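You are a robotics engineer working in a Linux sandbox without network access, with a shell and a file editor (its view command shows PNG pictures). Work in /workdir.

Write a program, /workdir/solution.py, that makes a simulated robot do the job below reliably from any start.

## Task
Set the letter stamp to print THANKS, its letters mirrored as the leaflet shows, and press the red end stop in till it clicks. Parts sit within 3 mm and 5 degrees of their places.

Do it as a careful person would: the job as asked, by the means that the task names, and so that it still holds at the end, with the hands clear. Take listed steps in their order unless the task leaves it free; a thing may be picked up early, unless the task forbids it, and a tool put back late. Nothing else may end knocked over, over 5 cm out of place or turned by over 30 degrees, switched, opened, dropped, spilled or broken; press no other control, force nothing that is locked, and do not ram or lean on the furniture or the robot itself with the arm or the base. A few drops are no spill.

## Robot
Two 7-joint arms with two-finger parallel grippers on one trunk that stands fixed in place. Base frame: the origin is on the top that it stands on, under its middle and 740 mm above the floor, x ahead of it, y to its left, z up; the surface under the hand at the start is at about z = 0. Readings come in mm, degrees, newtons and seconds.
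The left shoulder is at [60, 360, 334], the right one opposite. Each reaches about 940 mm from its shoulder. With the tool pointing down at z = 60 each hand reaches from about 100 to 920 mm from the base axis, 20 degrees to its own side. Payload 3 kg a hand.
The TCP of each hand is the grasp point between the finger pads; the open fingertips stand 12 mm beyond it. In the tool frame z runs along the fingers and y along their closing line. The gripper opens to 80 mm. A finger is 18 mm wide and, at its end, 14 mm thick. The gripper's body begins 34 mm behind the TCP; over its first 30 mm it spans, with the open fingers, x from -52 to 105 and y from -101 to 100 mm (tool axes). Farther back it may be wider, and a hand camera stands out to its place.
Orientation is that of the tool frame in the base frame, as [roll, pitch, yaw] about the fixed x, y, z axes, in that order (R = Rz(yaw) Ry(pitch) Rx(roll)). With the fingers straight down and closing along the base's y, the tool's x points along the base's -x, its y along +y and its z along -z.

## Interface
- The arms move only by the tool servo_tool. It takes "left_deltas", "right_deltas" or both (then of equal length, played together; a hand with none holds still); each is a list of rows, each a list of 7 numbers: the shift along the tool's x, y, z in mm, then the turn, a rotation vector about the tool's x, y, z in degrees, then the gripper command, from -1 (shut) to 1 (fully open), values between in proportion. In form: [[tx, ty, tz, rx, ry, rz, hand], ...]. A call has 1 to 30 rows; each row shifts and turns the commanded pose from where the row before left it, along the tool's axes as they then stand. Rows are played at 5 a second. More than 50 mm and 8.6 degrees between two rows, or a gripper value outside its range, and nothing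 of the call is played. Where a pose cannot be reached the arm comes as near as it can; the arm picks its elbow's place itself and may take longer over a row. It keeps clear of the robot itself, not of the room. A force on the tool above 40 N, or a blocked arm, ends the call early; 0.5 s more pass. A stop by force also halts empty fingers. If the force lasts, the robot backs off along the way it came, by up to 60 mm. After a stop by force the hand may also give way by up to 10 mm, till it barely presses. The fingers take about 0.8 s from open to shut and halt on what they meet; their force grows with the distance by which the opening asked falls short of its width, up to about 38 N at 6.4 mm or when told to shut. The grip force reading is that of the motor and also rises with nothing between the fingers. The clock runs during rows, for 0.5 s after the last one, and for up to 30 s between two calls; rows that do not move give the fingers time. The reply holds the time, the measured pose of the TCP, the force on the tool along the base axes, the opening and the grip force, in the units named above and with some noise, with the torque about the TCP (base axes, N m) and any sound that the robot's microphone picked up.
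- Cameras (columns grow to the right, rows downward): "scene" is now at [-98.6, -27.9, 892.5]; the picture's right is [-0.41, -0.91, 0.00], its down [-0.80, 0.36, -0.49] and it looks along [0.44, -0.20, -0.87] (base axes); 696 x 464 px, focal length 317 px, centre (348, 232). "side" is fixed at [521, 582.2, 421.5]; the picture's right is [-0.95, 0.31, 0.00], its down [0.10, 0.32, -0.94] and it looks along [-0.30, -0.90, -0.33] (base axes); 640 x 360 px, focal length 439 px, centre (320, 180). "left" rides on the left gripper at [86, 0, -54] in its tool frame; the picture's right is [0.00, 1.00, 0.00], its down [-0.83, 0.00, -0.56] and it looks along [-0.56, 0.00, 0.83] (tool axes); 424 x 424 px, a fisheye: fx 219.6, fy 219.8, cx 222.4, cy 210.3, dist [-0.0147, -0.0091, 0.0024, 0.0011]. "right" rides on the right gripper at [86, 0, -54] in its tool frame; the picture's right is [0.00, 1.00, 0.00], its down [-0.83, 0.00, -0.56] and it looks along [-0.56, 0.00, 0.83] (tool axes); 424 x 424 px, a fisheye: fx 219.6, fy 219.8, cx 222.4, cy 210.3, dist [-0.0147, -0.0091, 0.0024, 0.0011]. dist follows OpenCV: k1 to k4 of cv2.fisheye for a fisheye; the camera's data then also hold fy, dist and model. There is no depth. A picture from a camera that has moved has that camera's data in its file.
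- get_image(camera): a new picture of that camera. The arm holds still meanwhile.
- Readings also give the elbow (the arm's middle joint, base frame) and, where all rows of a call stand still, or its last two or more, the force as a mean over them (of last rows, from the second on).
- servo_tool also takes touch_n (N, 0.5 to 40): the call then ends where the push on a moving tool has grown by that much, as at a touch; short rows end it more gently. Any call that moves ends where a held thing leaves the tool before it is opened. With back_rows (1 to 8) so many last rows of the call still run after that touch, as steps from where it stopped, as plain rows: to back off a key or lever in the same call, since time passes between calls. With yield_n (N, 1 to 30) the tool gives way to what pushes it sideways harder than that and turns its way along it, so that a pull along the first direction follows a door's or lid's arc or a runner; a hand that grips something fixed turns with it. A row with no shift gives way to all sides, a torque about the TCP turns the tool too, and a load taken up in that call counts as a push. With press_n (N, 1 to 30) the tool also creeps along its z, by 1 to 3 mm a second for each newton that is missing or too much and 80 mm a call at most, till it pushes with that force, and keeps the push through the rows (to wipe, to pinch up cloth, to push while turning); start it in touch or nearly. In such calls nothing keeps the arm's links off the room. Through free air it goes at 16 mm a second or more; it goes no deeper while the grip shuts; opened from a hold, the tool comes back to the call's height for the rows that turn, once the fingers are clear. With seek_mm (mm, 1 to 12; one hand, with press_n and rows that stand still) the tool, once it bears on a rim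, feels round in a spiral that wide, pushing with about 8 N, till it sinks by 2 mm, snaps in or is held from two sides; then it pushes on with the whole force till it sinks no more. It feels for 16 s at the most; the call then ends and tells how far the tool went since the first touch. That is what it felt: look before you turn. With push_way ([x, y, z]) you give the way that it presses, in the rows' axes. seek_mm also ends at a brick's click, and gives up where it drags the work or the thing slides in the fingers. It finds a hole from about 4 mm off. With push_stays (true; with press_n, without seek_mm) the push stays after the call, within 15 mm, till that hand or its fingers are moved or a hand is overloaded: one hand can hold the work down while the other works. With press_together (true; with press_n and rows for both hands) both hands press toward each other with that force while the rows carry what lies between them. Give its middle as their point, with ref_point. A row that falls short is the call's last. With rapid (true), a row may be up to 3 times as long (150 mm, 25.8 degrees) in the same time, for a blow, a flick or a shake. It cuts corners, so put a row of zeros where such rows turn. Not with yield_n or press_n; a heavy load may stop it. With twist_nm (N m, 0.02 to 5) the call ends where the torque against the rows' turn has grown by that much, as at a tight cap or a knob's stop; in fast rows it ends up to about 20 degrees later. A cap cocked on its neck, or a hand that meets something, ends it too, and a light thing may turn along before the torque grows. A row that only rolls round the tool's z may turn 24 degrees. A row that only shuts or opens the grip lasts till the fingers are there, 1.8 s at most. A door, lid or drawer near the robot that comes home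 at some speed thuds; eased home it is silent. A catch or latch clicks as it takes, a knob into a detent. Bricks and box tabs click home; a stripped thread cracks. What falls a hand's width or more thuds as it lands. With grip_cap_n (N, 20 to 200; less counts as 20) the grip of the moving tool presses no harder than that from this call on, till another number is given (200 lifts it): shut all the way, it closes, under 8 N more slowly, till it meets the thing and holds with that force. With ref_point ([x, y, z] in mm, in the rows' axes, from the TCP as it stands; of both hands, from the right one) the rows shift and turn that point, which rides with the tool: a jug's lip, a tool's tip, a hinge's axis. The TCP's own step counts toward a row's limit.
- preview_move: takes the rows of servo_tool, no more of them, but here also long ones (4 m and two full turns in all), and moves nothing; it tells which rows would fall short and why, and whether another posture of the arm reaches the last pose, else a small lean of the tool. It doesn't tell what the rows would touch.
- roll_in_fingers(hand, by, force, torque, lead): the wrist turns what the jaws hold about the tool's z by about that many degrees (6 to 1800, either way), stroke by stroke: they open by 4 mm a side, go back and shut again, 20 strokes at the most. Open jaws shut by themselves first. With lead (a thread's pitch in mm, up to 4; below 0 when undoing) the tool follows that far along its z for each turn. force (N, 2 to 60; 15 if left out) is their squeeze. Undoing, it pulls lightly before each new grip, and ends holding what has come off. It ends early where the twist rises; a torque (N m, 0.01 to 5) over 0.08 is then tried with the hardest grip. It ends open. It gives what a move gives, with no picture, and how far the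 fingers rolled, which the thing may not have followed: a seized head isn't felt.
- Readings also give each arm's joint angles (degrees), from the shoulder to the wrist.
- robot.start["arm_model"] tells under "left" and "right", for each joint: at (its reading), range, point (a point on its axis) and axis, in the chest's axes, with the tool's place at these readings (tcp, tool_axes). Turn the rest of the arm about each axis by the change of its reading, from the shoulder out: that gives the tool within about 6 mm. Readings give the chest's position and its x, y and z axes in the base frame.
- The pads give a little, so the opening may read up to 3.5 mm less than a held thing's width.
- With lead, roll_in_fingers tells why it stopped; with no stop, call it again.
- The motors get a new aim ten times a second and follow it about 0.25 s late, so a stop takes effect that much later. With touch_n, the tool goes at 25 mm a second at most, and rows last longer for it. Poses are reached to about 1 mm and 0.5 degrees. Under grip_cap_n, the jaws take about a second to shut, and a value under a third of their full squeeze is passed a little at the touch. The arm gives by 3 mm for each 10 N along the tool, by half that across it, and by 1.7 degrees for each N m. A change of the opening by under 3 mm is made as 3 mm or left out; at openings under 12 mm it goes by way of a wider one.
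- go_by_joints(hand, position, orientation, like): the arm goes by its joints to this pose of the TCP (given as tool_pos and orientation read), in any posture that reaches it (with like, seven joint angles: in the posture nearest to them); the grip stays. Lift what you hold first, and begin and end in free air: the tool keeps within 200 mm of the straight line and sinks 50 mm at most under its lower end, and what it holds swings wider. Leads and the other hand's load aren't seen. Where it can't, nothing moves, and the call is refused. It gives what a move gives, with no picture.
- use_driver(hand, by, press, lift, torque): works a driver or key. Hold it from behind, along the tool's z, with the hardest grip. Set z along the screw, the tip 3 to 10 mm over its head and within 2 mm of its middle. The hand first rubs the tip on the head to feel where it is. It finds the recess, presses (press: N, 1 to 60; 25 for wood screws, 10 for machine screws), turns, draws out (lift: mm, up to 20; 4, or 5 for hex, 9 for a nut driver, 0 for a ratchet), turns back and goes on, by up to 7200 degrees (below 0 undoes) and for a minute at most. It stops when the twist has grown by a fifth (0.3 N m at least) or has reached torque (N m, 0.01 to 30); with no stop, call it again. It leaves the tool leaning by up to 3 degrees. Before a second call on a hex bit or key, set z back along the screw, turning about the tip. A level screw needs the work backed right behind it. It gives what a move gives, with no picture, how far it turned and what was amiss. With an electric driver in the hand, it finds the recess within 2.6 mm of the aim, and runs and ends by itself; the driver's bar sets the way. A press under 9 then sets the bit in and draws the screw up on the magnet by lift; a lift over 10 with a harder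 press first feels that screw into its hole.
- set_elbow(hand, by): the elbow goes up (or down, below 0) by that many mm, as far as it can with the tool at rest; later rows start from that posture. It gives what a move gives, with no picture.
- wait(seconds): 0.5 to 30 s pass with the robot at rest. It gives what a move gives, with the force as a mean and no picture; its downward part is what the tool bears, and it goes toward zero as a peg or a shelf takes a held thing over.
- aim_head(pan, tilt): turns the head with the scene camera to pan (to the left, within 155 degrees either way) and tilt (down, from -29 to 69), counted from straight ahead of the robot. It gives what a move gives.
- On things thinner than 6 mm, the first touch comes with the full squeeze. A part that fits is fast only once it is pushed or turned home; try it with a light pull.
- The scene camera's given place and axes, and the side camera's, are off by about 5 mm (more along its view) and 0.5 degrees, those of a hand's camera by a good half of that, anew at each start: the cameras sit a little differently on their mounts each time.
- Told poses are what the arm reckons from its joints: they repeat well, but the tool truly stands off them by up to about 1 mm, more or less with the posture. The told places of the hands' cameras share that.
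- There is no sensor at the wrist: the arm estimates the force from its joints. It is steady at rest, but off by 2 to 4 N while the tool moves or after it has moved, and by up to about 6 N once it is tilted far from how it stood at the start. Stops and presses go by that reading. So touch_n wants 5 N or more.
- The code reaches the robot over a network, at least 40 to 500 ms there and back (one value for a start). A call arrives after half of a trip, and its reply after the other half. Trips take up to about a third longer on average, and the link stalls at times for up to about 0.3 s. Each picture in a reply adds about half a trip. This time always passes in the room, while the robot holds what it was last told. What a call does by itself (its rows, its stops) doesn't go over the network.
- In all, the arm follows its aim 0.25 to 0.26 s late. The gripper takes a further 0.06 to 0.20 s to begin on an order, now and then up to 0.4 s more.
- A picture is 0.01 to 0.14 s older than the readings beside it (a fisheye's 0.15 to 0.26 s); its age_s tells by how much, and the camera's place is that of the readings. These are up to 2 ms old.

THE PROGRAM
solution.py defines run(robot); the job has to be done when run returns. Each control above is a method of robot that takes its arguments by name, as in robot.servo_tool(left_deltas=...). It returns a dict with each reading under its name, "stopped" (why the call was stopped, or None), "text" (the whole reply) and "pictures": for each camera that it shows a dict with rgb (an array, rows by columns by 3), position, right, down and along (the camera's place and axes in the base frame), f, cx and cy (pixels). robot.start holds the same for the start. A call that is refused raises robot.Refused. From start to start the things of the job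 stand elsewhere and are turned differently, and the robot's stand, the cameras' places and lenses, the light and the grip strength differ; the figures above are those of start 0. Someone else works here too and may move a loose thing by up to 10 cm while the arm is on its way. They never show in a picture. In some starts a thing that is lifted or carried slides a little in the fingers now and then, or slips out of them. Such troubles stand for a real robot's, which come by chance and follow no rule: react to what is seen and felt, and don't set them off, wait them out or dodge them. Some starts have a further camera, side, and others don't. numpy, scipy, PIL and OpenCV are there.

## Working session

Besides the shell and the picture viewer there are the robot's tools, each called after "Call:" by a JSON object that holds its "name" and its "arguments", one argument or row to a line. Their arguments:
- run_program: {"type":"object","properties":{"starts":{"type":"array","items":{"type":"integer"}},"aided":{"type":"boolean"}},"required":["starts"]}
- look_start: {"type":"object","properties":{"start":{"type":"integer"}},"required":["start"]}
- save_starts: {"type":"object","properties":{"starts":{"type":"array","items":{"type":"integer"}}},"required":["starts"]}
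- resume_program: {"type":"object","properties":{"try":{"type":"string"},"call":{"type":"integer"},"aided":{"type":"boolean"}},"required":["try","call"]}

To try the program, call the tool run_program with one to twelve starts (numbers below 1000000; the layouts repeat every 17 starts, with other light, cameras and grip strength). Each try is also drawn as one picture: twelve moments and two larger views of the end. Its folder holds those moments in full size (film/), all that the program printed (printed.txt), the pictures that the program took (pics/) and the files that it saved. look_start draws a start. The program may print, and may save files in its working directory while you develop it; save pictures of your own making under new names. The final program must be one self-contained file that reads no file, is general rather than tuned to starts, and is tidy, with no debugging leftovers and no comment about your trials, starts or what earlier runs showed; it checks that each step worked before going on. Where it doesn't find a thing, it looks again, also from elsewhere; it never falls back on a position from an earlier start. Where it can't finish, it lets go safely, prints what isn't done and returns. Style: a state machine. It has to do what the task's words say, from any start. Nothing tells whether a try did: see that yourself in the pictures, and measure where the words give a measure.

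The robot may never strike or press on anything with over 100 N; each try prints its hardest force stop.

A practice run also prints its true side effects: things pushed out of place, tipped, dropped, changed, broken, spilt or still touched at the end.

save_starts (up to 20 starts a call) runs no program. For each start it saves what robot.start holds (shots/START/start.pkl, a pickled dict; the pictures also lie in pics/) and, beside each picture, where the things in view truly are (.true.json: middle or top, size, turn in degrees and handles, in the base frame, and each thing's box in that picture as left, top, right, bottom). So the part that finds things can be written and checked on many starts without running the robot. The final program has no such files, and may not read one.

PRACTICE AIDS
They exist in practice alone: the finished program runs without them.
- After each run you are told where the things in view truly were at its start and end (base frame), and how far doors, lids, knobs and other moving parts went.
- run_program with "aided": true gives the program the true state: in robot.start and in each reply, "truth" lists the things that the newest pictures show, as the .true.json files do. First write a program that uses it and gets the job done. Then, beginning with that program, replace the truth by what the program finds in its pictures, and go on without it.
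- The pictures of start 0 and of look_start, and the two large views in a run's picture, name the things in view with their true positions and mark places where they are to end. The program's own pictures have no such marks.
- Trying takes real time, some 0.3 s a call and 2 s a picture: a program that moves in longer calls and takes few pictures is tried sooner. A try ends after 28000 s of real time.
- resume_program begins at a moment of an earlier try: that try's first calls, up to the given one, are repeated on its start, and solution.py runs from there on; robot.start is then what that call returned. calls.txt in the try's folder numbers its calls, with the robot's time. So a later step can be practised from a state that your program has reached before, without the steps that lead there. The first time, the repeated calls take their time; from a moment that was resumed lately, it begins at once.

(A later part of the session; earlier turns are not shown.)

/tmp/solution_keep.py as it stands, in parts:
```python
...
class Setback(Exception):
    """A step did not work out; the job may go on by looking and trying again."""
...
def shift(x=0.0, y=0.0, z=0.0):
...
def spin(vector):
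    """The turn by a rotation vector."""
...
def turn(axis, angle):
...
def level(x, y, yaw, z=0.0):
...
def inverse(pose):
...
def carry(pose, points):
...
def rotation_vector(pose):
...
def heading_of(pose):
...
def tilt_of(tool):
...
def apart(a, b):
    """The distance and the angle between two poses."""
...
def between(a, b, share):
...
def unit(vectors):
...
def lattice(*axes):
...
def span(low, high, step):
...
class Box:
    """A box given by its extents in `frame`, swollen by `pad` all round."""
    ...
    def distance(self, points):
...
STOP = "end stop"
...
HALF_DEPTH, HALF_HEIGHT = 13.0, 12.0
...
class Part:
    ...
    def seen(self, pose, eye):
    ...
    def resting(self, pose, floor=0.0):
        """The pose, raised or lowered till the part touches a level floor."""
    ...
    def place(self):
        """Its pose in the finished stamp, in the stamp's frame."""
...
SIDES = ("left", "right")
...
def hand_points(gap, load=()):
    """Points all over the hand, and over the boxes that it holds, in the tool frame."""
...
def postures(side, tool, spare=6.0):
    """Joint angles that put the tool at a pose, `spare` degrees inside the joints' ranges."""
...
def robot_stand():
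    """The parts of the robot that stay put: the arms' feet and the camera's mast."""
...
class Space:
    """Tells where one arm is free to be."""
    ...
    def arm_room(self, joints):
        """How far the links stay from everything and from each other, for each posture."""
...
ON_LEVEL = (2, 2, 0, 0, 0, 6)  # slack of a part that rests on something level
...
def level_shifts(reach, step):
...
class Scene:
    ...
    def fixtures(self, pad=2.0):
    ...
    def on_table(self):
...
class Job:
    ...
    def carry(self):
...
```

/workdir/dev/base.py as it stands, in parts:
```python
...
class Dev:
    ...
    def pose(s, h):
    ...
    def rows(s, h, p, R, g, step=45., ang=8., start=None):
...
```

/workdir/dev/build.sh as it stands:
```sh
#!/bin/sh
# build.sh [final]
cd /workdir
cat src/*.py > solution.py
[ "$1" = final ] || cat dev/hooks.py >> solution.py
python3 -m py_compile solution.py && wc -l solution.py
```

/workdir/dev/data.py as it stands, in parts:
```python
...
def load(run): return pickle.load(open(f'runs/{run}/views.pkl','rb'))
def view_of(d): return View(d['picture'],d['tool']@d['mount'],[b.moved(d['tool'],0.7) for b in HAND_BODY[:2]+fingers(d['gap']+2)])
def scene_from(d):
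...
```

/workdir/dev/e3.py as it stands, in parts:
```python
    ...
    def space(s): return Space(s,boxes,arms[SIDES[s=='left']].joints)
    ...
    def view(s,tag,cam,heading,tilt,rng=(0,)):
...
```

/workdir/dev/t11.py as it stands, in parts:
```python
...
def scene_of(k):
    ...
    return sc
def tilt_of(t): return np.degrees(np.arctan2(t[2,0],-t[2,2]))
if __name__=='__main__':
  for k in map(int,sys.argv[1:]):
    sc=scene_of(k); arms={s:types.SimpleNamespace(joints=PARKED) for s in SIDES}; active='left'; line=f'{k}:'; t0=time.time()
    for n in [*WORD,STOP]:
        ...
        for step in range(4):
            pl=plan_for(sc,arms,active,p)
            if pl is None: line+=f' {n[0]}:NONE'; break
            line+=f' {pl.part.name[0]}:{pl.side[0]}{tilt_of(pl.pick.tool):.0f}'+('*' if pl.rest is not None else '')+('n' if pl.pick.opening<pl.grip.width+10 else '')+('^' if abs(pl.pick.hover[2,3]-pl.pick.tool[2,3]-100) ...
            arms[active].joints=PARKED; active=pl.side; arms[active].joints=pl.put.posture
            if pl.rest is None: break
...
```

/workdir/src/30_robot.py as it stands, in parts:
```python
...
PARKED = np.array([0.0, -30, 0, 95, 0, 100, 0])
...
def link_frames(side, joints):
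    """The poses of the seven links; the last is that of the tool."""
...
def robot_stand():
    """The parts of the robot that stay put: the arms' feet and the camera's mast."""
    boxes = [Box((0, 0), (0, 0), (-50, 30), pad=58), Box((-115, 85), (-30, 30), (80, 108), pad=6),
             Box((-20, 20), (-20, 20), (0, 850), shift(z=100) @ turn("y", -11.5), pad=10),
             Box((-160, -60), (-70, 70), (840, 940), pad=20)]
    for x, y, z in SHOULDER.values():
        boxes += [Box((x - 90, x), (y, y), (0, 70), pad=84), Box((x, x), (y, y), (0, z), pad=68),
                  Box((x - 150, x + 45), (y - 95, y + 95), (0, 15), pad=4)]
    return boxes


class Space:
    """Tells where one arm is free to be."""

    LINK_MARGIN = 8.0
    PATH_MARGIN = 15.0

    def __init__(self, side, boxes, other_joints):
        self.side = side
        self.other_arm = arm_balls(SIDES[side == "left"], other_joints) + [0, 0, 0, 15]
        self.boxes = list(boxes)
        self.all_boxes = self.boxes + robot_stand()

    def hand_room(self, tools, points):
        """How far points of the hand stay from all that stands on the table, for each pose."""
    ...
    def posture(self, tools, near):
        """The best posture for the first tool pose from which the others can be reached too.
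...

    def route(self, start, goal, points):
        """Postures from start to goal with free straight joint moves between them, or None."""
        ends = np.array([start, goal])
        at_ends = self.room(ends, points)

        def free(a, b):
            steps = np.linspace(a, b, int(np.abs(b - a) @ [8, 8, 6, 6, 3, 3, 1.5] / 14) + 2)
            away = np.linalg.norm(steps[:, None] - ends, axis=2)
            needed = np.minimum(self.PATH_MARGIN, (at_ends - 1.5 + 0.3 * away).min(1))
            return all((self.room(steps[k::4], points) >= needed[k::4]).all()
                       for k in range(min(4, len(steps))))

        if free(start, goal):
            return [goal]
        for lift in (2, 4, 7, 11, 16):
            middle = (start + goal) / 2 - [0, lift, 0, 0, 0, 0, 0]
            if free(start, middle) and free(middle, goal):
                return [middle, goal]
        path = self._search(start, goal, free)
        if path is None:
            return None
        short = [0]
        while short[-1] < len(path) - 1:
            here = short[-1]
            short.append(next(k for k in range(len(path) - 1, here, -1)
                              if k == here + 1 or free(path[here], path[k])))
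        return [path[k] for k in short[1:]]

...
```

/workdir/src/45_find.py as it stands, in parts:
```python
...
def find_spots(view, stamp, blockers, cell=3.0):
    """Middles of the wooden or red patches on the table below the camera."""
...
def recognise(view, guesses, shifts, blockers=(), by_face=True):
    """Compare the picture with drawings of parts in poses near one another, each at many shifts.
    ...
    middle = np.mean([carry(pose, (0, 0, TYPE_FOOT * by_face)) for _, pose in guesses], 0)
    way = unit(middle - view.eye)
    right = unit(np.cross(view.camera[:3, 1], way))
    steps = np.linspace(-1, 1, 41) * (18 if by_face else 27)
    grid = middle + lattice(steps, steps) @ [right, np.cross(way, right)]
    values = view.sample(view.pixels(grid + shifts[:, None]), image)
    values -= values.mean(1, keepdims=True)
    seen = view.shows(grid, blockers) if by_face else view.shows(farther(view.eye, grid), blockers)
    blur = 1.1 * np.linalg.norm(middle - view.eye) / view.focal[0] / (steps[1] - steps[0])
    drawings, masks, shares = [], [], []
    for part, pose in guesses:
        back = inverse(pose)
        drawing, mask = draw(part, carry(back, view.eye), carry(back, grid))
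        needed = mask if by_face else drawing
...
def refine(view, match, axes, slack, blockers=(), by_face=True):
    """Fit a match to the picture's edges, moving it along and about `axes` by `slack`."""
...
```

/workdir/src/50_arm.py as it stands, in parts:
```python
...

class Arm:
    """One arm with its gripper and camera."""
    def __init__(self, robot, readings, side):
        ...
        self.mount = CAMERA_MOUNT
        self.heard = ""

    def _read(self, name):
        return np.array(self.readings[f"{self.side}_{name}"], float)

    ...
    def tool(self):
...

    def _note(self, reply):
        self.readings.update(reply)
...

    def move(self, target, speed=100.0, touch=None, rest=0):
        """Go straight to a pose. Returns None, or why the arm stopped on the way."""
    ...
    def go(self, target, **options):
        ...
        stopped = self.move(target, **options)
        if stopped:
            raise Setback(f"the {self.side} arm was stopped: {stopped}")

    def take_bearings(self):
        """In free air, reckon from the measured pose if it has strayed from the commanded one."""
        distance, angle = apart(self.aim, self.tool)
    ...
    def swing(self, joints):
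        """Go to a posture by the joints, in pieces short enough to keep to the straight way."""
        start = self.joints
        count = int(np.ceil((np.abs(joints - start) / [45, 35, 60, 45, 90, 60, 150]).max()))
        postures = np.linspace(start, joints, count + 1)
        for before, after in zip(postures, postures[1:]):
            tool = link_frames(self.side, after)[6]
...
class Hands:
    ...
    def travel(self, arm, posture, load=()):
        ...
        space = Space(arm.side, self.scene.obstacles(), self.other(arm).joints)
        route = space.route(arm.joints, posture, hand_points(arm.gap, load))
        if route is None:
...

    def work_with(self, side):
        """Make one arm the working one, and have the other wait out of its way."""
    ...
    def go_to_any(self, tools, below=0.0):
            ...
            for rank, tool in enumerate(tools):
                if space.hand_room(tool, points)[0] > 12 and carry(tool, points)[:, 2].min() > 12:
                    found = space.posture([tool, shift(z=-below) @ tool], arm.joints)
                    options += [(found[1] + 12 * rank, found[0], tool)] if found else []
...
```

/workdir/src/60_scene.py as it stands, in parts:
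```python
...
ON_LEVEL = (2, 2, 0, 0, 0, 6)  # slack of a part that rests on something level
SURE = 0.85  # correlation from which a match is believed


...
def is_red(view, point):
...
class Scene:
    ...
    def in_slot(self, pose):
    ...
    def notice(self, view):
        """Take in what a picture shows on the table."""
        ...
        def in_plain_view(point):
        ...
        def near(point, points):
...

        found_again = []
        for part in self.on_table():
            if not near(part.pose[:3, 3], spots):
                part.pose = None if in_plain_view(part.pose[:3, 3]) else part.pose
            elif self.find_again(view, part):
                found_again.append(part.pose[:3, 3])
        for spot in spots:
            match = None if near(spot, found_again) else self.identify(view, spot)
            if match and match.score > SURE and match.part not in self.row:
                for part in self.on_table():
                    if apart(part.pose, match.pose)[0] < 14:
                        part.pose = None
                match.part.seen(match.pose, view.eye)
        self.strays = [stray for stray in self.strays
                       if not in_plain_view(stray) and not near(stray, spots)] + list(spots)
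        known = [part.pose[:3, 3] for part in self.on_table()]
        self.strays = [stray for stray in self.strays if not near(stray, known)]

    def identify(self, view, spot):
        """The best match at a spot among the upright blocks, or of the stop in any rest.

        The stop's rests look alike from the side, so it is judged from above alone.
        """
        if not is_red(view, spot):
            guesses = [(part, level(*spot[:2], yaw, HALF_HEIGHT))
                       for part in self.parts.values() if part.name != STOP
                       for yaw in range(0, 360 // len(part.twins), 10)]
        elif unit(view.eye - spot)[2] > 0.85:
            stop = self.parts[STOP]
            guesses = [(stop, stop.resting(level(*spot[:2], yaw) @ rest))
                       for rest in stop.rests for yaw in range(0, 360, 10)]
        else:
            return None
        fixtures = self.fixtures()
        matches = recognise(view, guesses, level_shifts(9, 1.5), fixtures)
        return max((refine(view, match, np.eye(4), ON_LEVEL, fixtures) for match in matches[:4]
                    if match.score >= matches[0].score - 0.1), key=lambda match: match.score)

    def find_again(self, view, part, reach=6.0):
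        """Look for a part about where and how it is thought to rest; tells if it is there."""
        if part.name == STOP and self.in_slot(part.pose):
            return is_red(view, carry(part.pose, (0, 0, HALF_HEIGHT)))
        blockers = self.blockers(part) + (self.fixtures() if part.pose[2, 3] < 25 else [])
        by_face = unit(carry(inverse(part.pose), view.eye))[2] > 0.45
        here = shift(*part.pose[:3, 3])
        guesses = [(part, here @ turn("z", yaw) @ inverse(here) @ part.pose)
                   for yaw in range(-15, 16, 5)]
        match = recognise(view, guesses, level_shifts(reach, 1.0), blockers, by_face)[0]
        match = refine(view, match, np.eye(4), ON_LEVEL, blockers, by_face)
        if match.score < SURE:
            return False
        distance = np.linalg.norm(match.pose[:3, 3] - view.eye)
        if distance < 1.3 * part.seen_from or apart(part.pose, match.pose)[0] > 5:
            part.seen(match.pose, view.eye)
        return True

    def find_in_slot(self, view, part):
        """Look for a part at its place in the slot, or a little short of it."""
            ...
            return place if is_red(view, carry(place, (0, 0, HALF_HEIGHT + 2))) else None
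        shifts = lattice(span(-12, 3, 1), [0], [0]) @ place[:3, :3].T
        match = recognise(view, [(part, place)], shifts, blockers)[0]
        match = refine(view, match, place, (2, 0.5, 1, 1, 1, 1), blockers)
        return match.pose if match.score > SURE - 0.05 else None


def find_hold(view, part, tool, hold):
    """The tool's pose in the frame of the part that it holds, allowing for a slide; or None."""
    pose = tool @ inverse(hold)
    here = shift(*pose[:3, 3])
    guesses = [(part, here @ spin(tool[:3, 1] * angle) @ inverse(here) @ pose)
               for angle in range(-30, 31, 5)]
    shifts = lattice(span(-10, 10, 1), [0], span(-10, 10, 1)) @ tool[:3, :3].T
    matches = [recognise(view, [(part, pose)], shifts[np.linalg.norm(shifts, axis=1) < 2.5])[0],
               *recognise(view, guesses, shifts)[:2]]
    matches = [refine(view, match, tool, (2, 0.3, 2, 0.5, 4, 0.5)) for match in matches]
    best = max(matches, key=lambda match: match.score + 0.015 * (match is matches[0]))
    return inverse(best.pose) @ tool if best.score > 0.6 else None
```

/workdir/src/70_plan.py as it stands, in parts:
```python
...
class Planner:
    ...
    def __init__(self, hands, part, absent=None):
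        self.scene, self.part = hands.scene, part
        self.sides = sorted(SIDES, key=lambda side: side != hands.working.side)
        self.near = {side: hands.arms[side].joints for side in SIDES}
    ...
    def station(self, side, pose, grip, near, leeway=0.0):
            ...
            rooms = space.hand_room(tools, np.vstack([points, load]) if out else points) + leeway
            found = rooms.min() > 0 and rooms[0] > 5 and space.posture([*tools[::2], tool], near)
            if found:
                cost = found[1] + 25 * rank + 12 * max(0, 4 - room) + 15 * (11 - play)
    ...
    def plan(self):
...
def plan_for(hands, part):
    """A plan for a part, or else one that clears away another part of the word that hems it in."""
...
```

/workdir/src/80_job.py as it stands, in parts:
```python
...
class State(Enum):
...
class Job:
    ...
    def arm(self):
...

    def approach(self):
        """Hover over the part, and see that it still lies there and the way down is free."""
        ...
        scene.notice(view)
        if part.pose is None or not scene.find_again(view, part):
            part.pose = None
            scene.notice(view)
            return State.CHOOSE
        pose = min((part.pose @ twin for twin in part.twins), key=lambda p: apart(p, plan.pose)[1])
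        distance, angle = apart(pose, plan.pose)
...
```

```bash
cd /workdir && cat > /tmp/t.py <<'EOF'
exec(open('dev/data.py').read())
D=pickle.load(open('runs/009_start102/previews.pkl','rb'))
names=['foot','brk','pole','head','Lb','Lc','Lp','Rb','Rc','Rp']
S=robot_stand(); pts=hand_points(40); rows=[]
for side,t,oj,r in D:
    ok='no clear' not in r
    P=carry(t,pts); d=np.array([b.distance(P).min() for b in S]); sp=Space(side,[],oj); Q=postures(side,t)
    rows.append((ok,side,d,sp.arm_room(Q).max(),t,r))
for g,idx in (('mast',[0,1,2]),('L',[4,5,6]),('R',[7,8,9])):
  for side in SIDES:
    R=[r for r in rows if r[2].argmin() in idx and r[1]==side]
    print(g,side,[f"{lo}:{sum(not r[0] for r in R if lo<=r[2].min()<lo+10)}/{sum(1 for r in R if lo<=r[2].min()<lo+10)}" for lo in range(-10,90,10)])
for r in sorted([r for r in rows if not r[0]],key=lambda r:-r[2].min())[:60]:
    print(r[1][0],names[r[2].argmin()],round(r[2].min()),'armroom',round(r[3]),r[4][:3,3].round(),round(heading_of(r[4])),round(tilt_of(r[4])),r[5][43:85])
EOF
python3 /tmp/t.py
```

```text
mast left ['-10:0/9', '0:2/22', '10:1/33', '20:0/30', '30:0/19', '40:0/20', '50:0/25', '60:0/22', '70:0/25', '80:0/9']
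mast right ['-10:1/10', '0:1/18', '10:0/17', '20:0/21', '30:0/16', '40:0/18', '50:0/11', '60:0/18', '70:1/17', '80:0/6']
L left ['-10:4/4', '0:14/15', '10:6/15', '20:1/9', '30:1/8', '40:0/20', '50:1/15', '60:0/9', '70:0/21', '80:0/1']
L right ['-10:6/6', '0:12/14', '10:10/11', '20:1/12', '30:1/12', '40:0/20', '50:0/7', '60:0/11', '70:0/12', '80:0/7']
R left ['-10:5/5', '0:10/14', '10:10/18', '20:4/7', '30:0/16', '40:0/11', '50:0/15', '60:0/11', '70:0/16', '80:0/6']
R right ['-10:6/6', '0:17/23', '10:6/14', '20:1/12', '30:2/27', '40:0/21', '50:0/27', '60:0/22', '70:0/25', '80:0/9']
r brk 75 armroom 47 [267.  95. 109.] 39 55 the arm would meet the robot's body; short
l Lc 53 armroom 5 [199. 256.  96.] -22 -3 oint 2, 4, 7 at its end (1 is at the shoul
r Lp 38 armroom 24 [206. 156.  17.] 21 41 the arm would meet the robot's body; short
r Rc 33 armroom 9 [ 196. -402.  139.] -145 50 the arm would meet the robot's body; short
r Rb 32 armroom 30 [ 308. -432.   62.] -61 51 the arm would meet the robot's body; short
l Lp 31 armroom 70 [171. 282.  30.] 140 45 he arm would meet the robot's body; short 
l Rb 27 armroom 75 [ 219. -280.   18.] -152 22 he arm would meet the robot's body; short 
r Rc 27 armroom 53 [ 239. -301.   86.] 173 4 the arm would meet the robot's body; short
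l Lb 26 armroom 78 [227. 369.  30.] -141 19 he arm would meet the robot's body; short 
l Rb 23 armroom 4 [  49. -240.  125.] -117 55 he arm would meet the robot's body; short 
l Rc 22 armroom 13 [ 237. -311.  100.] -58 -29 he arm would meet the robot's body; short 
r Lc 22 armroom 25 [119. 207.  56.] 79 16 the arm would meet the robot's body; short
l Rb 22 armroom 22 [  76. -168.   16.] -80 12 he arm would meet the robot's body; short 
r Lb 20 armroom 4 [209. 294.  17.] -26 6 the arm would meet the robot's body; short
l Rc 20 armroom 5 [ 149. -271.  139.] -165 44 he arm would meet the robot's body; short 
l Rb 20 armroom 26 [ 229. -248.   72.] 112 8 he arm would meet the robot's body; short 
r Lc 19 armroom 13 [204. 236.  88.] 161 -2 the arm would meet the robot's body; short
l Lb 19 armroom 58 [256. 435.  58.] -149 -6 oint 4 at its end (1 is at the shoulder); 
l Rb 19 armroom 49 [ 188. -220.   17.] -108 8 he arm would meet the robot's body; short 
l Rb 19 armroom 3 [  46. -172.   19.] -83 12 he arm would meet the robot's body; short 
l Lb 19 armroom 63 [169. 289.  82.] 177 53 he arm would meet the robot's body; short 
r Rb 18 armroom 35 [ 260. -309.   28.] -65 43 the arm would meet the robot's body; short
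r Lb 18 armroom -2 [ 30. 174.  26.] 124 7 the arm would meet the robot's body; short
l Lb 18 armroom 71 [158. 185.  19.] 136 5 he arm would meet the robot's body; short 
r Rb 18 armroom 37 [  46. -491.   84.] 61 46 the arm would meet the robot's body; short
r Lb 18 armroom 29 [262. 368.  24.] 94 0 the arm would meet the other arm; short by
l Lb 17 armroom 93 [212. 421.  20.] -137 24 he arm would meet the robot's body; short 
r Lc 17 armroom 17 [168. 348. 135.] 151 55 the arm would meet the robot's body; short
l brk 16 armroom 27 [  47. -148.   29.] 164 33 he arm would meet the robot's body; short 
r Lb 15 armroom -4 [245. 393.  22.] 43 21 the arm would meet the robot's body; short
l Rb 15 armroom 17 [ 244. -249.   27.] 97 29 he arm would meet the robot's body; short 
l Rb 14 armroom 25 [ 263. -366.   16.] -81 14 he arm would meet the other arm; short by 
l Lb 14 armroom 28 [199. 259.  16.] -175 -1 oint 1, 4 at its end (1 is at the shoulder
l Rb 14 armroom 18 [ 163. -173.   21.] -7 29 he arm would meet the robot's body; short 
l Lc 13 armroom -3 [222. 264. 103.] 74 -11 oint 1, 4 at its end (1 is at the shoulder
r Lb 13 armroom 22 [120. 209.  28.] 58 33 the arm would meet the robot's body; short
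r Lb 13 armroom 25 [213. 230.  19.] 60 -23 the arm would meet the robot's body; short
l Rb 12 armroom 10 [ 157. -231.   70.] 106 -14 he arm would meet the robot's body; short 
r Lp 12 armroom 60 [110. 231.  27.] 134 37 the arm would meet the robot's body; short
r Rb 12 armroom 23 [  32. -158.   20.] -7 -23 the arm would meet the robot's body; short
l Rb 11 armroom 15 [ 219. -215.   36.] -20 33 he arm would meet the robot's body; short 
r Rb 11 armroom 35 [ 200. -360.   25.] 35 -11 the arm would meet the robot's body; short
r Lb 11 armroom 20 [166. 183.  21.] 67 -18 the arm would meet the robot's body; short
r Rb 11 armroom 11 [ 249. -482.   69.] -87 52 the arm would meet the robot's body; short
r Rb 11 armroom 32 [ 214. -237.   19.] 136 12 the arm would meet the robot's body; short
l Rb 11 armroom 49 [ 233. -271.   29.] 110 -29 he arm would meet the robot's body; short 
l Lb 10 armroom 49 [240. 369.  16.] -145 0 oint 4 at its end (1 is at the shoulder); 
l Lb 10 armroom 52 [154. 440.  37.] 4 -25 he arm would meet the robot's body; short 
l Rb 9 armroom -4 [  31. -174.   22.] -113 6 he arm would meet the robot's body; short 
r Lb 9 armroom 20 [189. 209.  19.] 17 3 the arm would meet the robot's body; short
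l Lb 9 armroom 61 [190. 314.  43.] -146 47 he arm would meet the robot's body; short 
l Lb 9 armroom 21 [205. 230.  29.] -127 15 oint 4 at its end (1 is at the shoulder); 
r Rb 9 armroom 66 [ 192. -454.   20.] 176 14 the arm would meet the robot's body; short
l Lb 9 armroom 64 [204. 335.  26.] -133 49 he arm would meet the robot's body; short 
l foot 9 armroom 11 [  23. -163.   22.] 13 -18 he arm would meet the robot's body; short 
r Lb 9 armroom 2 [ 91. 157.  24.] 171 -31 the arm would meet the robot's body; short
r Rb 8 armroom 37 [ 145. -177.   25.] -93 -10 joint 2, 4 at its end (1 is at the shoulde
r Rb 8 armroom 16 [  60. -148.   21.] 146 26 joint 2, 4 at its end (1 is at the shoulde
l Rc 8 armroom -3 [ 175. -224.  110.] 145 -1 he arm would meet the robot's body; short 
l Rb 8 armroom 9 [ 204. -367.   22.] 18 -4 he arm would meet the robot's body; short 
```

```bash
cd /workdir && cat > dev/t12.py <<'EOF'
# true vs best-false letter scores for several blurs
exec(open('dev/t11.py').read().split("if __name__")[0])
src=open('src/45_find.py').read().replace('blur = 1.1 *','blur = BLUR *'); BLUR=1.1; exec(src)
res=[]
for run in sys.argv[1:]:
    k=int(run.split('start')[1])%17; T=scene_of(k); V=load(run); seenn=0
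    for i,d in enumerate(V):
        if d['state'] not in ('survey','approach','search') or seenn>=7: continue
        seenn+=1; v=view_of(d); sc=scene_from(d); fx=sc.fixtures()
        for spot in find_spots(v,sc.bench,fx):
            t=[p for p in T.on_table() if p.name!=STOP and np.linalg.norm(p.pose[:2,3]-spot[:2])<14]
            if not t: continue
            t=t[0]; out=[]
            for BLUR in (1.1,1.5,1.9):
                g=[(part,level(*spot[:2],yaw,12)) for part in sc.parts.values() if part.name!=STOP for yaw in range(0,360//len(part.twins),10)]
                M=recognise(v,g,level_shifts(9,1.5),fx)
                right=lambda m:m.part.name==t.name and min(apart(m.pose@w,t.pose)[1] for w in t.twins)<20
                a=[m for m in M if right(m)][0]; b=[m for m in M if not right(m)][0]
                a,b=(refine(v,m,np.eye(4),ON_LEVEL,fx) for m in (a,b)); out+=[a.score,b.score if not right(b) else 0]
            res.append((run,i,d['side'],t.name,np.linalg.norm(v.eye-spot),unit(v.eye-spot)[2],out,b.part.name))
pickle.dump(res,open('/tmp/res12.pkl','wb'))
import collections
for key in sorted({(r[0],r[2]) for r in res}):
    R=np.array([r[6] for r in res if (r[0],r[2])==key and r[5]>0.7 and r[4]<330]); print(key,len(R),np.median(R,0),'min true',R[:,::2].min(0),'max false',R[:,1::2].max(0))
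for r in res:
    if r[6][2]<0.85 or r[6][3]>r[6][2]-0.04: print(r[0],r[1],r[2][0],r[3],r[7],round(r[4]),round(r[5],2),np.array(r[6]))
EOF
python3 dev/t12.py 006_start9 007_start102 007_start103 007_start106 007_start112 2>&1 | tail -90
```

```text
('006_start9', 'left') 20 [0.96 0.72 0.94 0.73 0.88 0.71] min true [0.91 0.83 0.7 ] max false [0.9  0.86 0.8 ]
('007_start102', 'left') 17 [0.96 0.69 0.93 0.7  0.9  0.67] min true [0.89 0.83 0.72] max false [0.87 0.82 0.81]
('007_start103', 'left') 20 [0.95 0.71 0.93 0.71 0.87 0.7 ] min true [0.56 0.56 0.55] max false [0.93 0.92 0.89]
('007_start106', 'left') 18 [0.93 0.67 0.92 0.68 0.88 0.68] min true [ 0.2  -0.01 -0.01] max false [0.92 0.93 0.93]
('007_start112', 'left') 4 [0.96 0.76 0.91 0.69 0.85 0.69] min true [0.94 0.87 0.75] max false [0.8  0.82 0.8 ]
('007_start112', 'right') 13 [0.95 0.77 0.93 0.8  0.89 0.77] min true [0.79 0.77 0.74] max false [0.93 0.93 0.9 ]
006_start9 2 l H E 374 0.74 [0.8  0.08 0.71 0.08 0.57 0.08]
006_start9 2 l S S 284 0.97 [0.94 0.9  0.87 0.84 0.76 0.74]
006_start9 3 l S S 312 0.88 [0.92 0.88 0.83 0.79 0.7  0.67]
006_start9 3 l E E 351 0.78 [0.89 0.69 0.76 0.71 0.59 0.68]
006_start9 4 l H N 360 0.76 [0.92 0.72 0.85 0.74 0.75 0.71]
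006_start9 4 l K T 368 0.75 [0.9  0.73 0.8  0.65 0.68 0.57]
007_start102 4 l T T 415 0.67 [0.9  0.77 0.82 0.71 0.75 0.67]
007_start102 5 l E E 353 0.79 [0.9  0.   0.75 0.45 0.59 0.31]
007_start102 5 l S S 337 0.83 [0.9  0.89 0.79 0.79 0.69 0.68]
007_start102 6 l S S 308 0.9 [0.89 0.87 0.83 0.82 0.72 0.72]
007_start103 2 l S S 301 0.92 [0.92 0.91 0.83 0.83 0.74 0.72]
007_start103 2 l A E 413 0.67 [0.87 0.78 0.81 0.69 0.75 0.72]
007_start103 3 l S T 361 0.77 [0.89 0.89 0.8  0.8  0.72 0.63]
007_start103 3 l E E 353 0.78 [0.9  0.   0.77 0.   0.62 0.46]
007_start103 3 l K E 324 0.85 [0.86 0.64 0.8  0.65 0.71 0.63]
007_start103 4 l N E 359 0.77 [0.92 0.78 0.83 0.68 0.71 0.68]
007_start103 5 l S S 181 0.92 [0.96 0.92 0.95 0.91 0.92 0.89]
007_start103 6 l S S 182 0.91 [0.96 0.93 0.94 0.92 0.91 0.89]
007_start103 7 l S S 237 0.7 [0.92 0.91 0.88 0.87 0.8  0.79]
007_start103 11 l A T 248 0.77 [0.56 0.52 0.56 0.65 0.55 0.66]
007_start106 2 l S S 287 0.99 [0.92 0.9  0.87 0.84 0.77 0.75]
007_start106 3 l T K 357 0.79 [0.2  0.12 0.15 0.11 0.09 0.11]
007_start106 3 l S S 326 0.87 [0.92 0.88 0.85 0.81 0.76 0.72]
007_start106 3 l N E 397 0.71 [0.92 0.75 0.84 0.68 0.71 0.56]
007_start106 3 l E E 357 0.79 [0.84 0.73 0.7  0.68 0.54 0.67]
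007_start106 4 l K E 406 0.7 [0.01 0.15 0.06 0.17 0.09 0.16]
007_start106 4 l A E 440 0.65 [0.85 0.51 0.8  0.43 0.74 0.45]
007_start106 6 l E R 189 0.91 [0.29 0.2  0.29 0.2  0.29 0.19]
007_start106 10 l S S 197 0.87 [0.96 0.92 0.93 0.9  0.88 0.86]
007_start106 10 l N A 187 0.91 [ 0.2   0.43 -0.01  0.45 -0.01  0.46]
007_start112 2 l S S 348 0.8 [ 0.   -0.06  0.    0.    0.    0.  ]
007_start112 3 l N T 383 0.73 [0.93 0.81 0.84 0.67 0.72 0.72]
007_start112 4 r S E 349 0.8 [0.89 0.84 0.79 0.75 0.68 0.63]
007_start112 4 r H N 369 0.75 [0.91 0.8  0.85 0.8  0.75 0.75]
007_start112 5 r R K 263 0.8 [0.79 0.77 0.77 0.8  0.74 0.78]
007_start112 6 r S S 199 0.8 [0.96 0.91 0.95 0.91 0.92 0.88]
007_start112 7 r T K 212 0.98 [0.81 0.6  0.83 0.62 0.84 0.62]
007_start112 7 r S S 224 0.93 [0.89 0.86 0.86 0.84 0.81 0.8 ]
007_start112 7 r R K 261 0.8 [0.8  0.67 0.79 0.7  0.75 0.7 ]
007_start112 8 r S S 201 0.79 [0.96 0.93 0.95 0.93 0.93 0.9 ]
```

```bash
cd /workdir && cat > dev/ed.py <<'EOF'
def sub(f,a,b,n=1):
    f='/workdir/'+f; s=open(f).read(); assert a in s,(f,a); open(f,'w').write(s.replace(a,b,n))
def cut(f,a,b,new):
    """replace from marker a up to (not including) marker b"""
    f='/workdir/'+f; s=open(f).read(); i=s.index(a); j=s.index(b,i+1) if b else len(s); open(f,'w').write(s[:i]+new+s[j:])
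EOF
python3 - <<'EOF'
exec(open('/workdir/dev/ed.py').read())
f='src/30_robot.py'
sub(f,'''    """The parts of the robot that stay put: the arms' feet and the camera's mast."""''','''    """The camera's mast and the arms' feet, with the room that the robot keeps round them."""''')
sub(f,'''        boxes += [Box((x - 90, x), (y, y), (0, 70), pad=84), Box((x, x), (y, y), (0, z), pad=68),
                  Box((x - 150, x + 45), (y - 95, y + 95), (0, 15), pad=4)]''','''        boxes += [Box((x - 90, x), (y, y), (0, 70), pad=106), Box((x, x), (y, y), (0, z), pad=90),
                  Box((x - 150, x + 45), (y - 95, y + 95), (0, 15), pad=20)]''')
sub(f,'''    LINK_MARGIN = 8.0
    PATH_MARGIN = 15.0
''','''    LINK_MARGIN = 8.0
''')
sub(f,'def route(self, start, goal, points):','def route(self, start, goal, points, margin):')
sub(f,'np.minimum(self.PATH_MARGIN, ','np.minimum(margin, ')
f='src/50_arm.py'
sub(f,'''        self.heard = ""

''','''        self.heard = ""
        self.shunned = []  # tool poses that have proved of no use

''')
cut(f,'    def _note(','    def move(','''    def shuns(self, tool):
        return any(np.less(apart(tool, pose), (60, 8)).all() for pose in self.shunned)

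    def _note(self, reply):
        self.readings.update(reply)
        self.heard += str(reply.get("heard", ""))
        return reply["stopped"]

    def _play(self, poses, rest=0, touch=None):
        """Lead the tool through poses, one to a row."""
        steps = [inverse(a) @ b for a, b in zip([self.aim, *poses], poses)] + [np.eye(4)] * rest
        rows = [[*map(float, [*step[:3, 3], *rotation_vector(step)]), self.grip] for step in steps]
        options = {f"{self.side}_deltas": rows, **({"touch_n": touch} if touch else {})}
        try:
            reply = self.robot.servo_tool(**options)
        except self.robot.Refused as refusal:
            raise Setback(f"the {self.side} arm was refused a move: {refusal}")
        stopped = self._note(reply)
        start, self.aim = self.aim, self.tool if stopped else poses[-1]
        if stopped and "on the row's line" in stopped:
            way = poses[-1][:3, 3] - start[:3, 3]
            share = (self.tool[:3, 3] - start[:3, 3]) @ way / max(way @ way, 1e-6)
            self.aim = between(start, poses[-1], share)
        elif "out of reach" in reply["text"]:
            self.aim = self.tool
            if np.greater(apart(self.tool, poses[-1]), (2.5, 2)).any():
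                self.shunned.append(poses[-1])
                stopped = stopped or OUT_OF_REACH
        return stopped

''')
sub(f,'''class Arm:''','''OUT_OF_REACH = "its aim is out of reach"


class Arm:''')
sub(f,'''        """Go to a posture by the joints, in pieces short enough to keep to the straight way."""
''','''        """Go to a posture by the joints, in pieces short enough to keep to the straight way.

        Tells whether the arm got there.
        """
''')
sub(f,'''            if stopped:
                raise Setback(f"the {self.side} arm was stopped: {stopped}")
            if apart(self.tool, tool)[0] > 6:
                raise Setback(f"the {self.side} arm fell short of its aim")
''','''            if stopped not in (None, OUT_OF_REACH):
                raise Setback(f"the {self.side} arm was stopped: {stopped}")
            if np.greater(apart(self.tool, tool), (6, 5)).any():
                self.aim = self.tool
                return False
        return True
''')
cut(f,'        route = space.route(','    def work_with','''        for margin in (15, 28, 8):
            route = space.route(arm.joints, posture, hand_points(arm.gap, load), margin)
            if route is not None and all(arm.swing(waypoint) for waypoint in route):
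                return
        arm.shunned.append(link_frames(arm.side, posture)[6])
        raise Setback(f"the {arm.side} arm has no free way")

''')
sub(f,'''                if space.hand_room(tool, points)[0] > 12 and carry(tool, points)[:, 2].min() > 12:
''','''                room = min(space.hand_room(tool, points)[0], carry(tool, points)[:, 2].min())
                if room > 12 and not arm.shuns(tool):
''')
f='src/70_plan.py'
sub(f,'''        self.scene, self.part = hands.scene, part
''','''        self.scene, self.arms, self.part = hands.scene, hands.arms, part
''')
sub(f,'''            found = rooms.min() > 0 and rooms[0] > 5 and space.posture([*tools[::2], tool], near)
''','''            found = (rooms.min() > 0 and rooms[0] > 5
                     and not any(map(self.arms[side].shuns, (tool, tools[0])))
                     and space.posture([*tools[::2], tool], near))
''')
f='src/60_scene.py'
sub(f,'''SURE = 0.85  # correlation from which a match is believed
''','''SURE, LIKELY = 0.85, 0.72  # correlations from which a match is believed, alone and with a reason
''')
cut(f,'        found_again = []','        self.strays = [stray for','''        for part in self.on_table():
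            if in_plain_view(part.pose[:3, 3]) and not near(part.pose[:3, 3], spots):
                part.pose = None
        for spot in spots:
            there = [part for part in self.on_table() if near(spot, [part.pose[:3, 3]])]
            if any(1.2 * part.seen_from < np.linalg.norm(spot - view.eye) for part in there):
                continue
            match = self.identify(view, spot)
            if match is None:
                for part in there:
                    self.find_again(view, part)
            elif match.part not in self.row:
                for part in self.on_table():
                    if apart(part.pose, match.pose)[0] < 14:
                        part.pose = None
                match.part.seen(match.pose, view.eye)
''')
cut(f,'    def identify(','    def find_in_slot','''    def identify(self, view, spot):
        """The upright block at a spot, or the stop in any rest; None if neither is made out.

        The stop's rests look alike from the side, so it is judged from above alone.
        """
        if not is_red(view, spot):
            guesses = [(part, level(*spot[:2], yaw, HALF_HEIGHT))
                       for part in self.parts.values() if part.name != STOP
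                       for yaw in range(0, 360 // len(part.twins), 10)]
        elif unit(view.eye - spot)[2] > 0.85:
            stop = self.parts[STOP]
            guesses = [(stop, stop.resting(level(*spot[:2], yaw) @ rest))
                       for rest in stop.rests for yaw in range(0, 360, 10)]
        else:
            return None
        fixtures = self.fixtures()
        matches = recognise(view, guesses, level_shifts(9, 1.5), fixtures)
        best = max((refine(view, match, np.eye(4), ON_LEVEL, fixtures) for match in matches[:4]
                    if match.score >= matches[0].score - 0.1), key=lambda match: match.score)
        rival = max((match.score for match in matches if match.part is not best.part), default=1)
        return best if best.score > min(SURE, max(LIKELY, rival + 0.12)) else None

    def find_again(self, view, part):
        """Look for a part about where and how it is thought to rest."""
        if part.name == STOP and self.in_slot(part.pose):
            if is_red(view, carry(part.pose, (0, 0, HALF_HEIGHT))):
                part.seen(part.pose, view.eye)
            return
        blockers = self.blockers(part) + (self.fixtures() if part.pose[2, 3] < 25 else [])
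        by_face = part.name != STOP and unit(carry(inverse(part.pose), view.eye))[2] > 0.45
        here = shift(*part.pose[:3, 3])
        guesses = [(part, here @ turn("z", yaw) @ inverse(here) @ part.pose)
                   for yaw in range(-15, 16, 5)]
        match = recognise(view, guesses, level_shifts(6, 1.0), blockers, by_face)[0]
        match = refine(view, match, np.eye(4), ON_LEVEL, blockers, by_face)
        if match.score > (LIKELY if by_face else SURE):
            part.seen(match.pose, view.eye)

''')
cut(f,'        shifts = lattice(span(-12, 3, 1)','def find_hold','''        shifts = lattice(span(-12, 3, 1), [0], [0]) @ place[:3, :3].T
        guesses = [(part, place @ turn("z", yaw)) for yaw in range(0, 360 // len(part.twins), 180)]
        best = max((refine(view, match, place, (2, 0.5, 1, 1, 1, 1), blockers)
                    for match in recognise(view, guesses, shifts, blockers)),
                   key=lambda match: match.score + 0.01 * (apart(match.pose, place)[1] < 90))
        return best.pose if best.score > LIKELY else None


''')
cut(f,'def find_hold',None,'''def find_hold(view, part, tool, hold):
    """The tool's pose in the frame of the part that it holds, allowing for a slide; or None."""
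    pose = tool @ inverse(hold)
    here = shift(*pose[:3, 3])
    guesses = [(part, here @ spin(tool[:3, 1] * angle) @ inverse(here) @ pose)
               for angle in range(-24, 25, 6)]
    shifts = lattice(span(-10, 10, 1), [0], span(-10, 10, 1)) @ tool[:3, :3].T

    def merit(match):
        return match.score - np.dot(apart(match.pose, pose), (0.002, 0.004))

    matches = [recognise(view, [(part, pose)], shifts[np.linalg.norm(shifts, axis=1) < 2.5])[0],
               *sorted(recognise(view, guesses, shifts), key=merit)[-2:]]
    best = max((refine(view, match, tool, (2, 0.3, 2, 0.5, 3, 0.5)) for match in matches),
               key=merit)
    return inverse(best.pose) @ tool if best.score > 0.6 else None


''')
f='src/80_job.py'
sub(f,'''        if part.pose is None or not scene.find_again(view, part):
            part.pose = None
            scene.notice(view)
            return State.CHOOSE
''','''        if part.pose is not None and part.seen_from == np.inf:
            scene.find_again(view, part)
        if part.pose is None or part.seen_from == np.inf:
            if part.pose is not None:
                self.arm.shunned.append(plan.pick.hover)
            part.pose = None
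            scene.notice(view)
            return State.CHOOSE
''')
f='dev/t11.py'
sub(f,"def tilt_of(t): return np.degrees(np.arctan2(t[2,0],-t[2,2]))\n","def fake(sc):\n    arms={s:types.SimpleNamespace(joints=PARKED,side=s,shuns=lambda t:False) for s in SIDES}\n    return types.SimpleNamespace(scene=sc,arms=arms,working=arms['left'])\n")
sub(f,"arms={s:types.SimpleNamespace(joints=PARKED) for s in SIDES}; active='left';","H=fake(sc); arms=H.arms; active='left';")
sub(f,"plan_for(sc,arms,active,p)","plan_for(H,p)")
sub(f,"arms[active].joints=pl.put.posture","arms[active].joints=pl.put.posture; H.working=arms[active]")
EOF
dev/build.sh; (python3 dev/t11.py 0 1 2 3 4 5 6 7 8 & python3 dev/t11.py 9 10 11 12 13 14 15 16; wait) | sort -n
```

```text
1826 solution.py
0: T:l-18* T:l-0 H:l-12 A:l0* A:l12 N:l20* N:l12^ K:l0 S:l12 e:r-18 10s
1: T:l0 H:l0* H:l24 A:l12 N:l20* N:l12 K:l0* K:l0 S:l36^ e:l-10 9s
2: T:l12 H:l0 A:r24 N:l0 K:r53*^ K:l-24 S:l-12 e:l-28 7s
3: T:l0 H:l40* H:l-0 A:l0 N:l0 K:l0* K:l12 S:l-32* S:l0 e:l-0* e:l-18 12s
4: T:l20* T:l-0 H:l20* H:l0 A:l0* A:l-0 N:l0 K:l-12 S:l24 e:r-10 8s
5: T:l20* T:l12 H:l-18* H:l-0 A:l12 N:l0 K:l-24 S:l0 e:l0* e:l-18^ 9s
6: T:l0 H:l0 A:l0* A:l12 N:l20* N:l12 K:r24 S:r20* S:l-0 e:l-28 8s
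7: T:l0 H:l-24 A:l12 N:l0 K:l12 S:l24 e:l0* e:l-18 6s
8: T:l20* T:l12 H:l0* H:l0 A:l-18* A:l24 N:l0 K:l36 S:l12 e:r-10 7s
9: T:l0 H:l0 A:l0 N:l24 K:l12 S:l-12 e:r-18 4s
10: T:r36 H:r12 A:r0 N:l24 K:r20* K:r24 S:r0*^ S:r24^ e:l-18* e:l-10 15s
11: T:l-18* T:l24 H:l0* H:l12 A:r-18* A:l24^ N:l0 K:l0 S:l0 e:l-10 10s
12: T:l0* T:l-0 H:l12 A:r24 N:l0 K:l0 S:l20* S:l12 e:l-18 6s
13: T:l36 H:r40*^ H:r36 A:r36 N:NONE K:l-18* K:l-0 S:l0 e:l-18* e:l-10 15s
14: T:l0 H:l0 A:l0 N:l0 K:l20* K:l12 S:l0 e:l-18* e:l-10 7s
15: T:l0 H:l-32* H:l-12 A:l24 N:l0 K:l0 S:l-12 e:l20* e:l-10 6s
16: T:l36 K:l20* H:l20* H:l12 A:l0* A:l12 N:r36^ K:l-0 S:l-12 e:r-18 11s
```

```bash
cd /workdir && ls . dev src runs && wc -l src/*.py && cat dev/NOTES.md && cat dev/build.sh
```

```text
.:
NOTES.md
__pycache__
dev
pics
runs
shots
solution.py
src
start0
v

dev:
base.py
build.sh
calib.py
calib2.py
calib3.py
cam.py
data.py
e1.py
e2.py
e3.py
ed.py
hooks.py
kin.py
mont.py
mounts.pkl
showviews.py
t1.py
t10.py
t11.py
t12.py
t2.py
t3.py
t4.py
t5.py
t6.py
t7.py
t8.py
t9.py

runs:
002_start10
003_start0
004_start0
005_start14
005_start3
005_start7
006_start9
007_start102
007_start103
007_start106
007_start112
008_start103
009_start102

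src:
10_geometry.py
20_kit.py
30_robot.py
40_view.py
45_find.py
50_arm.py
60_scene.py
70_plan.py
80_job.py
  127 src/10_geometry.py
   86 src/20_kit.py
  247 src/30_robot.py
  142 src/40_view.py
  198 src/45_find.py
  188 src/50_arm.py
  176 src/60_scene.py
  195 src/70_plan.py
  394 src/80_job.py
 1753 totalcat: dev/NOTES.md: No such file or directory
```

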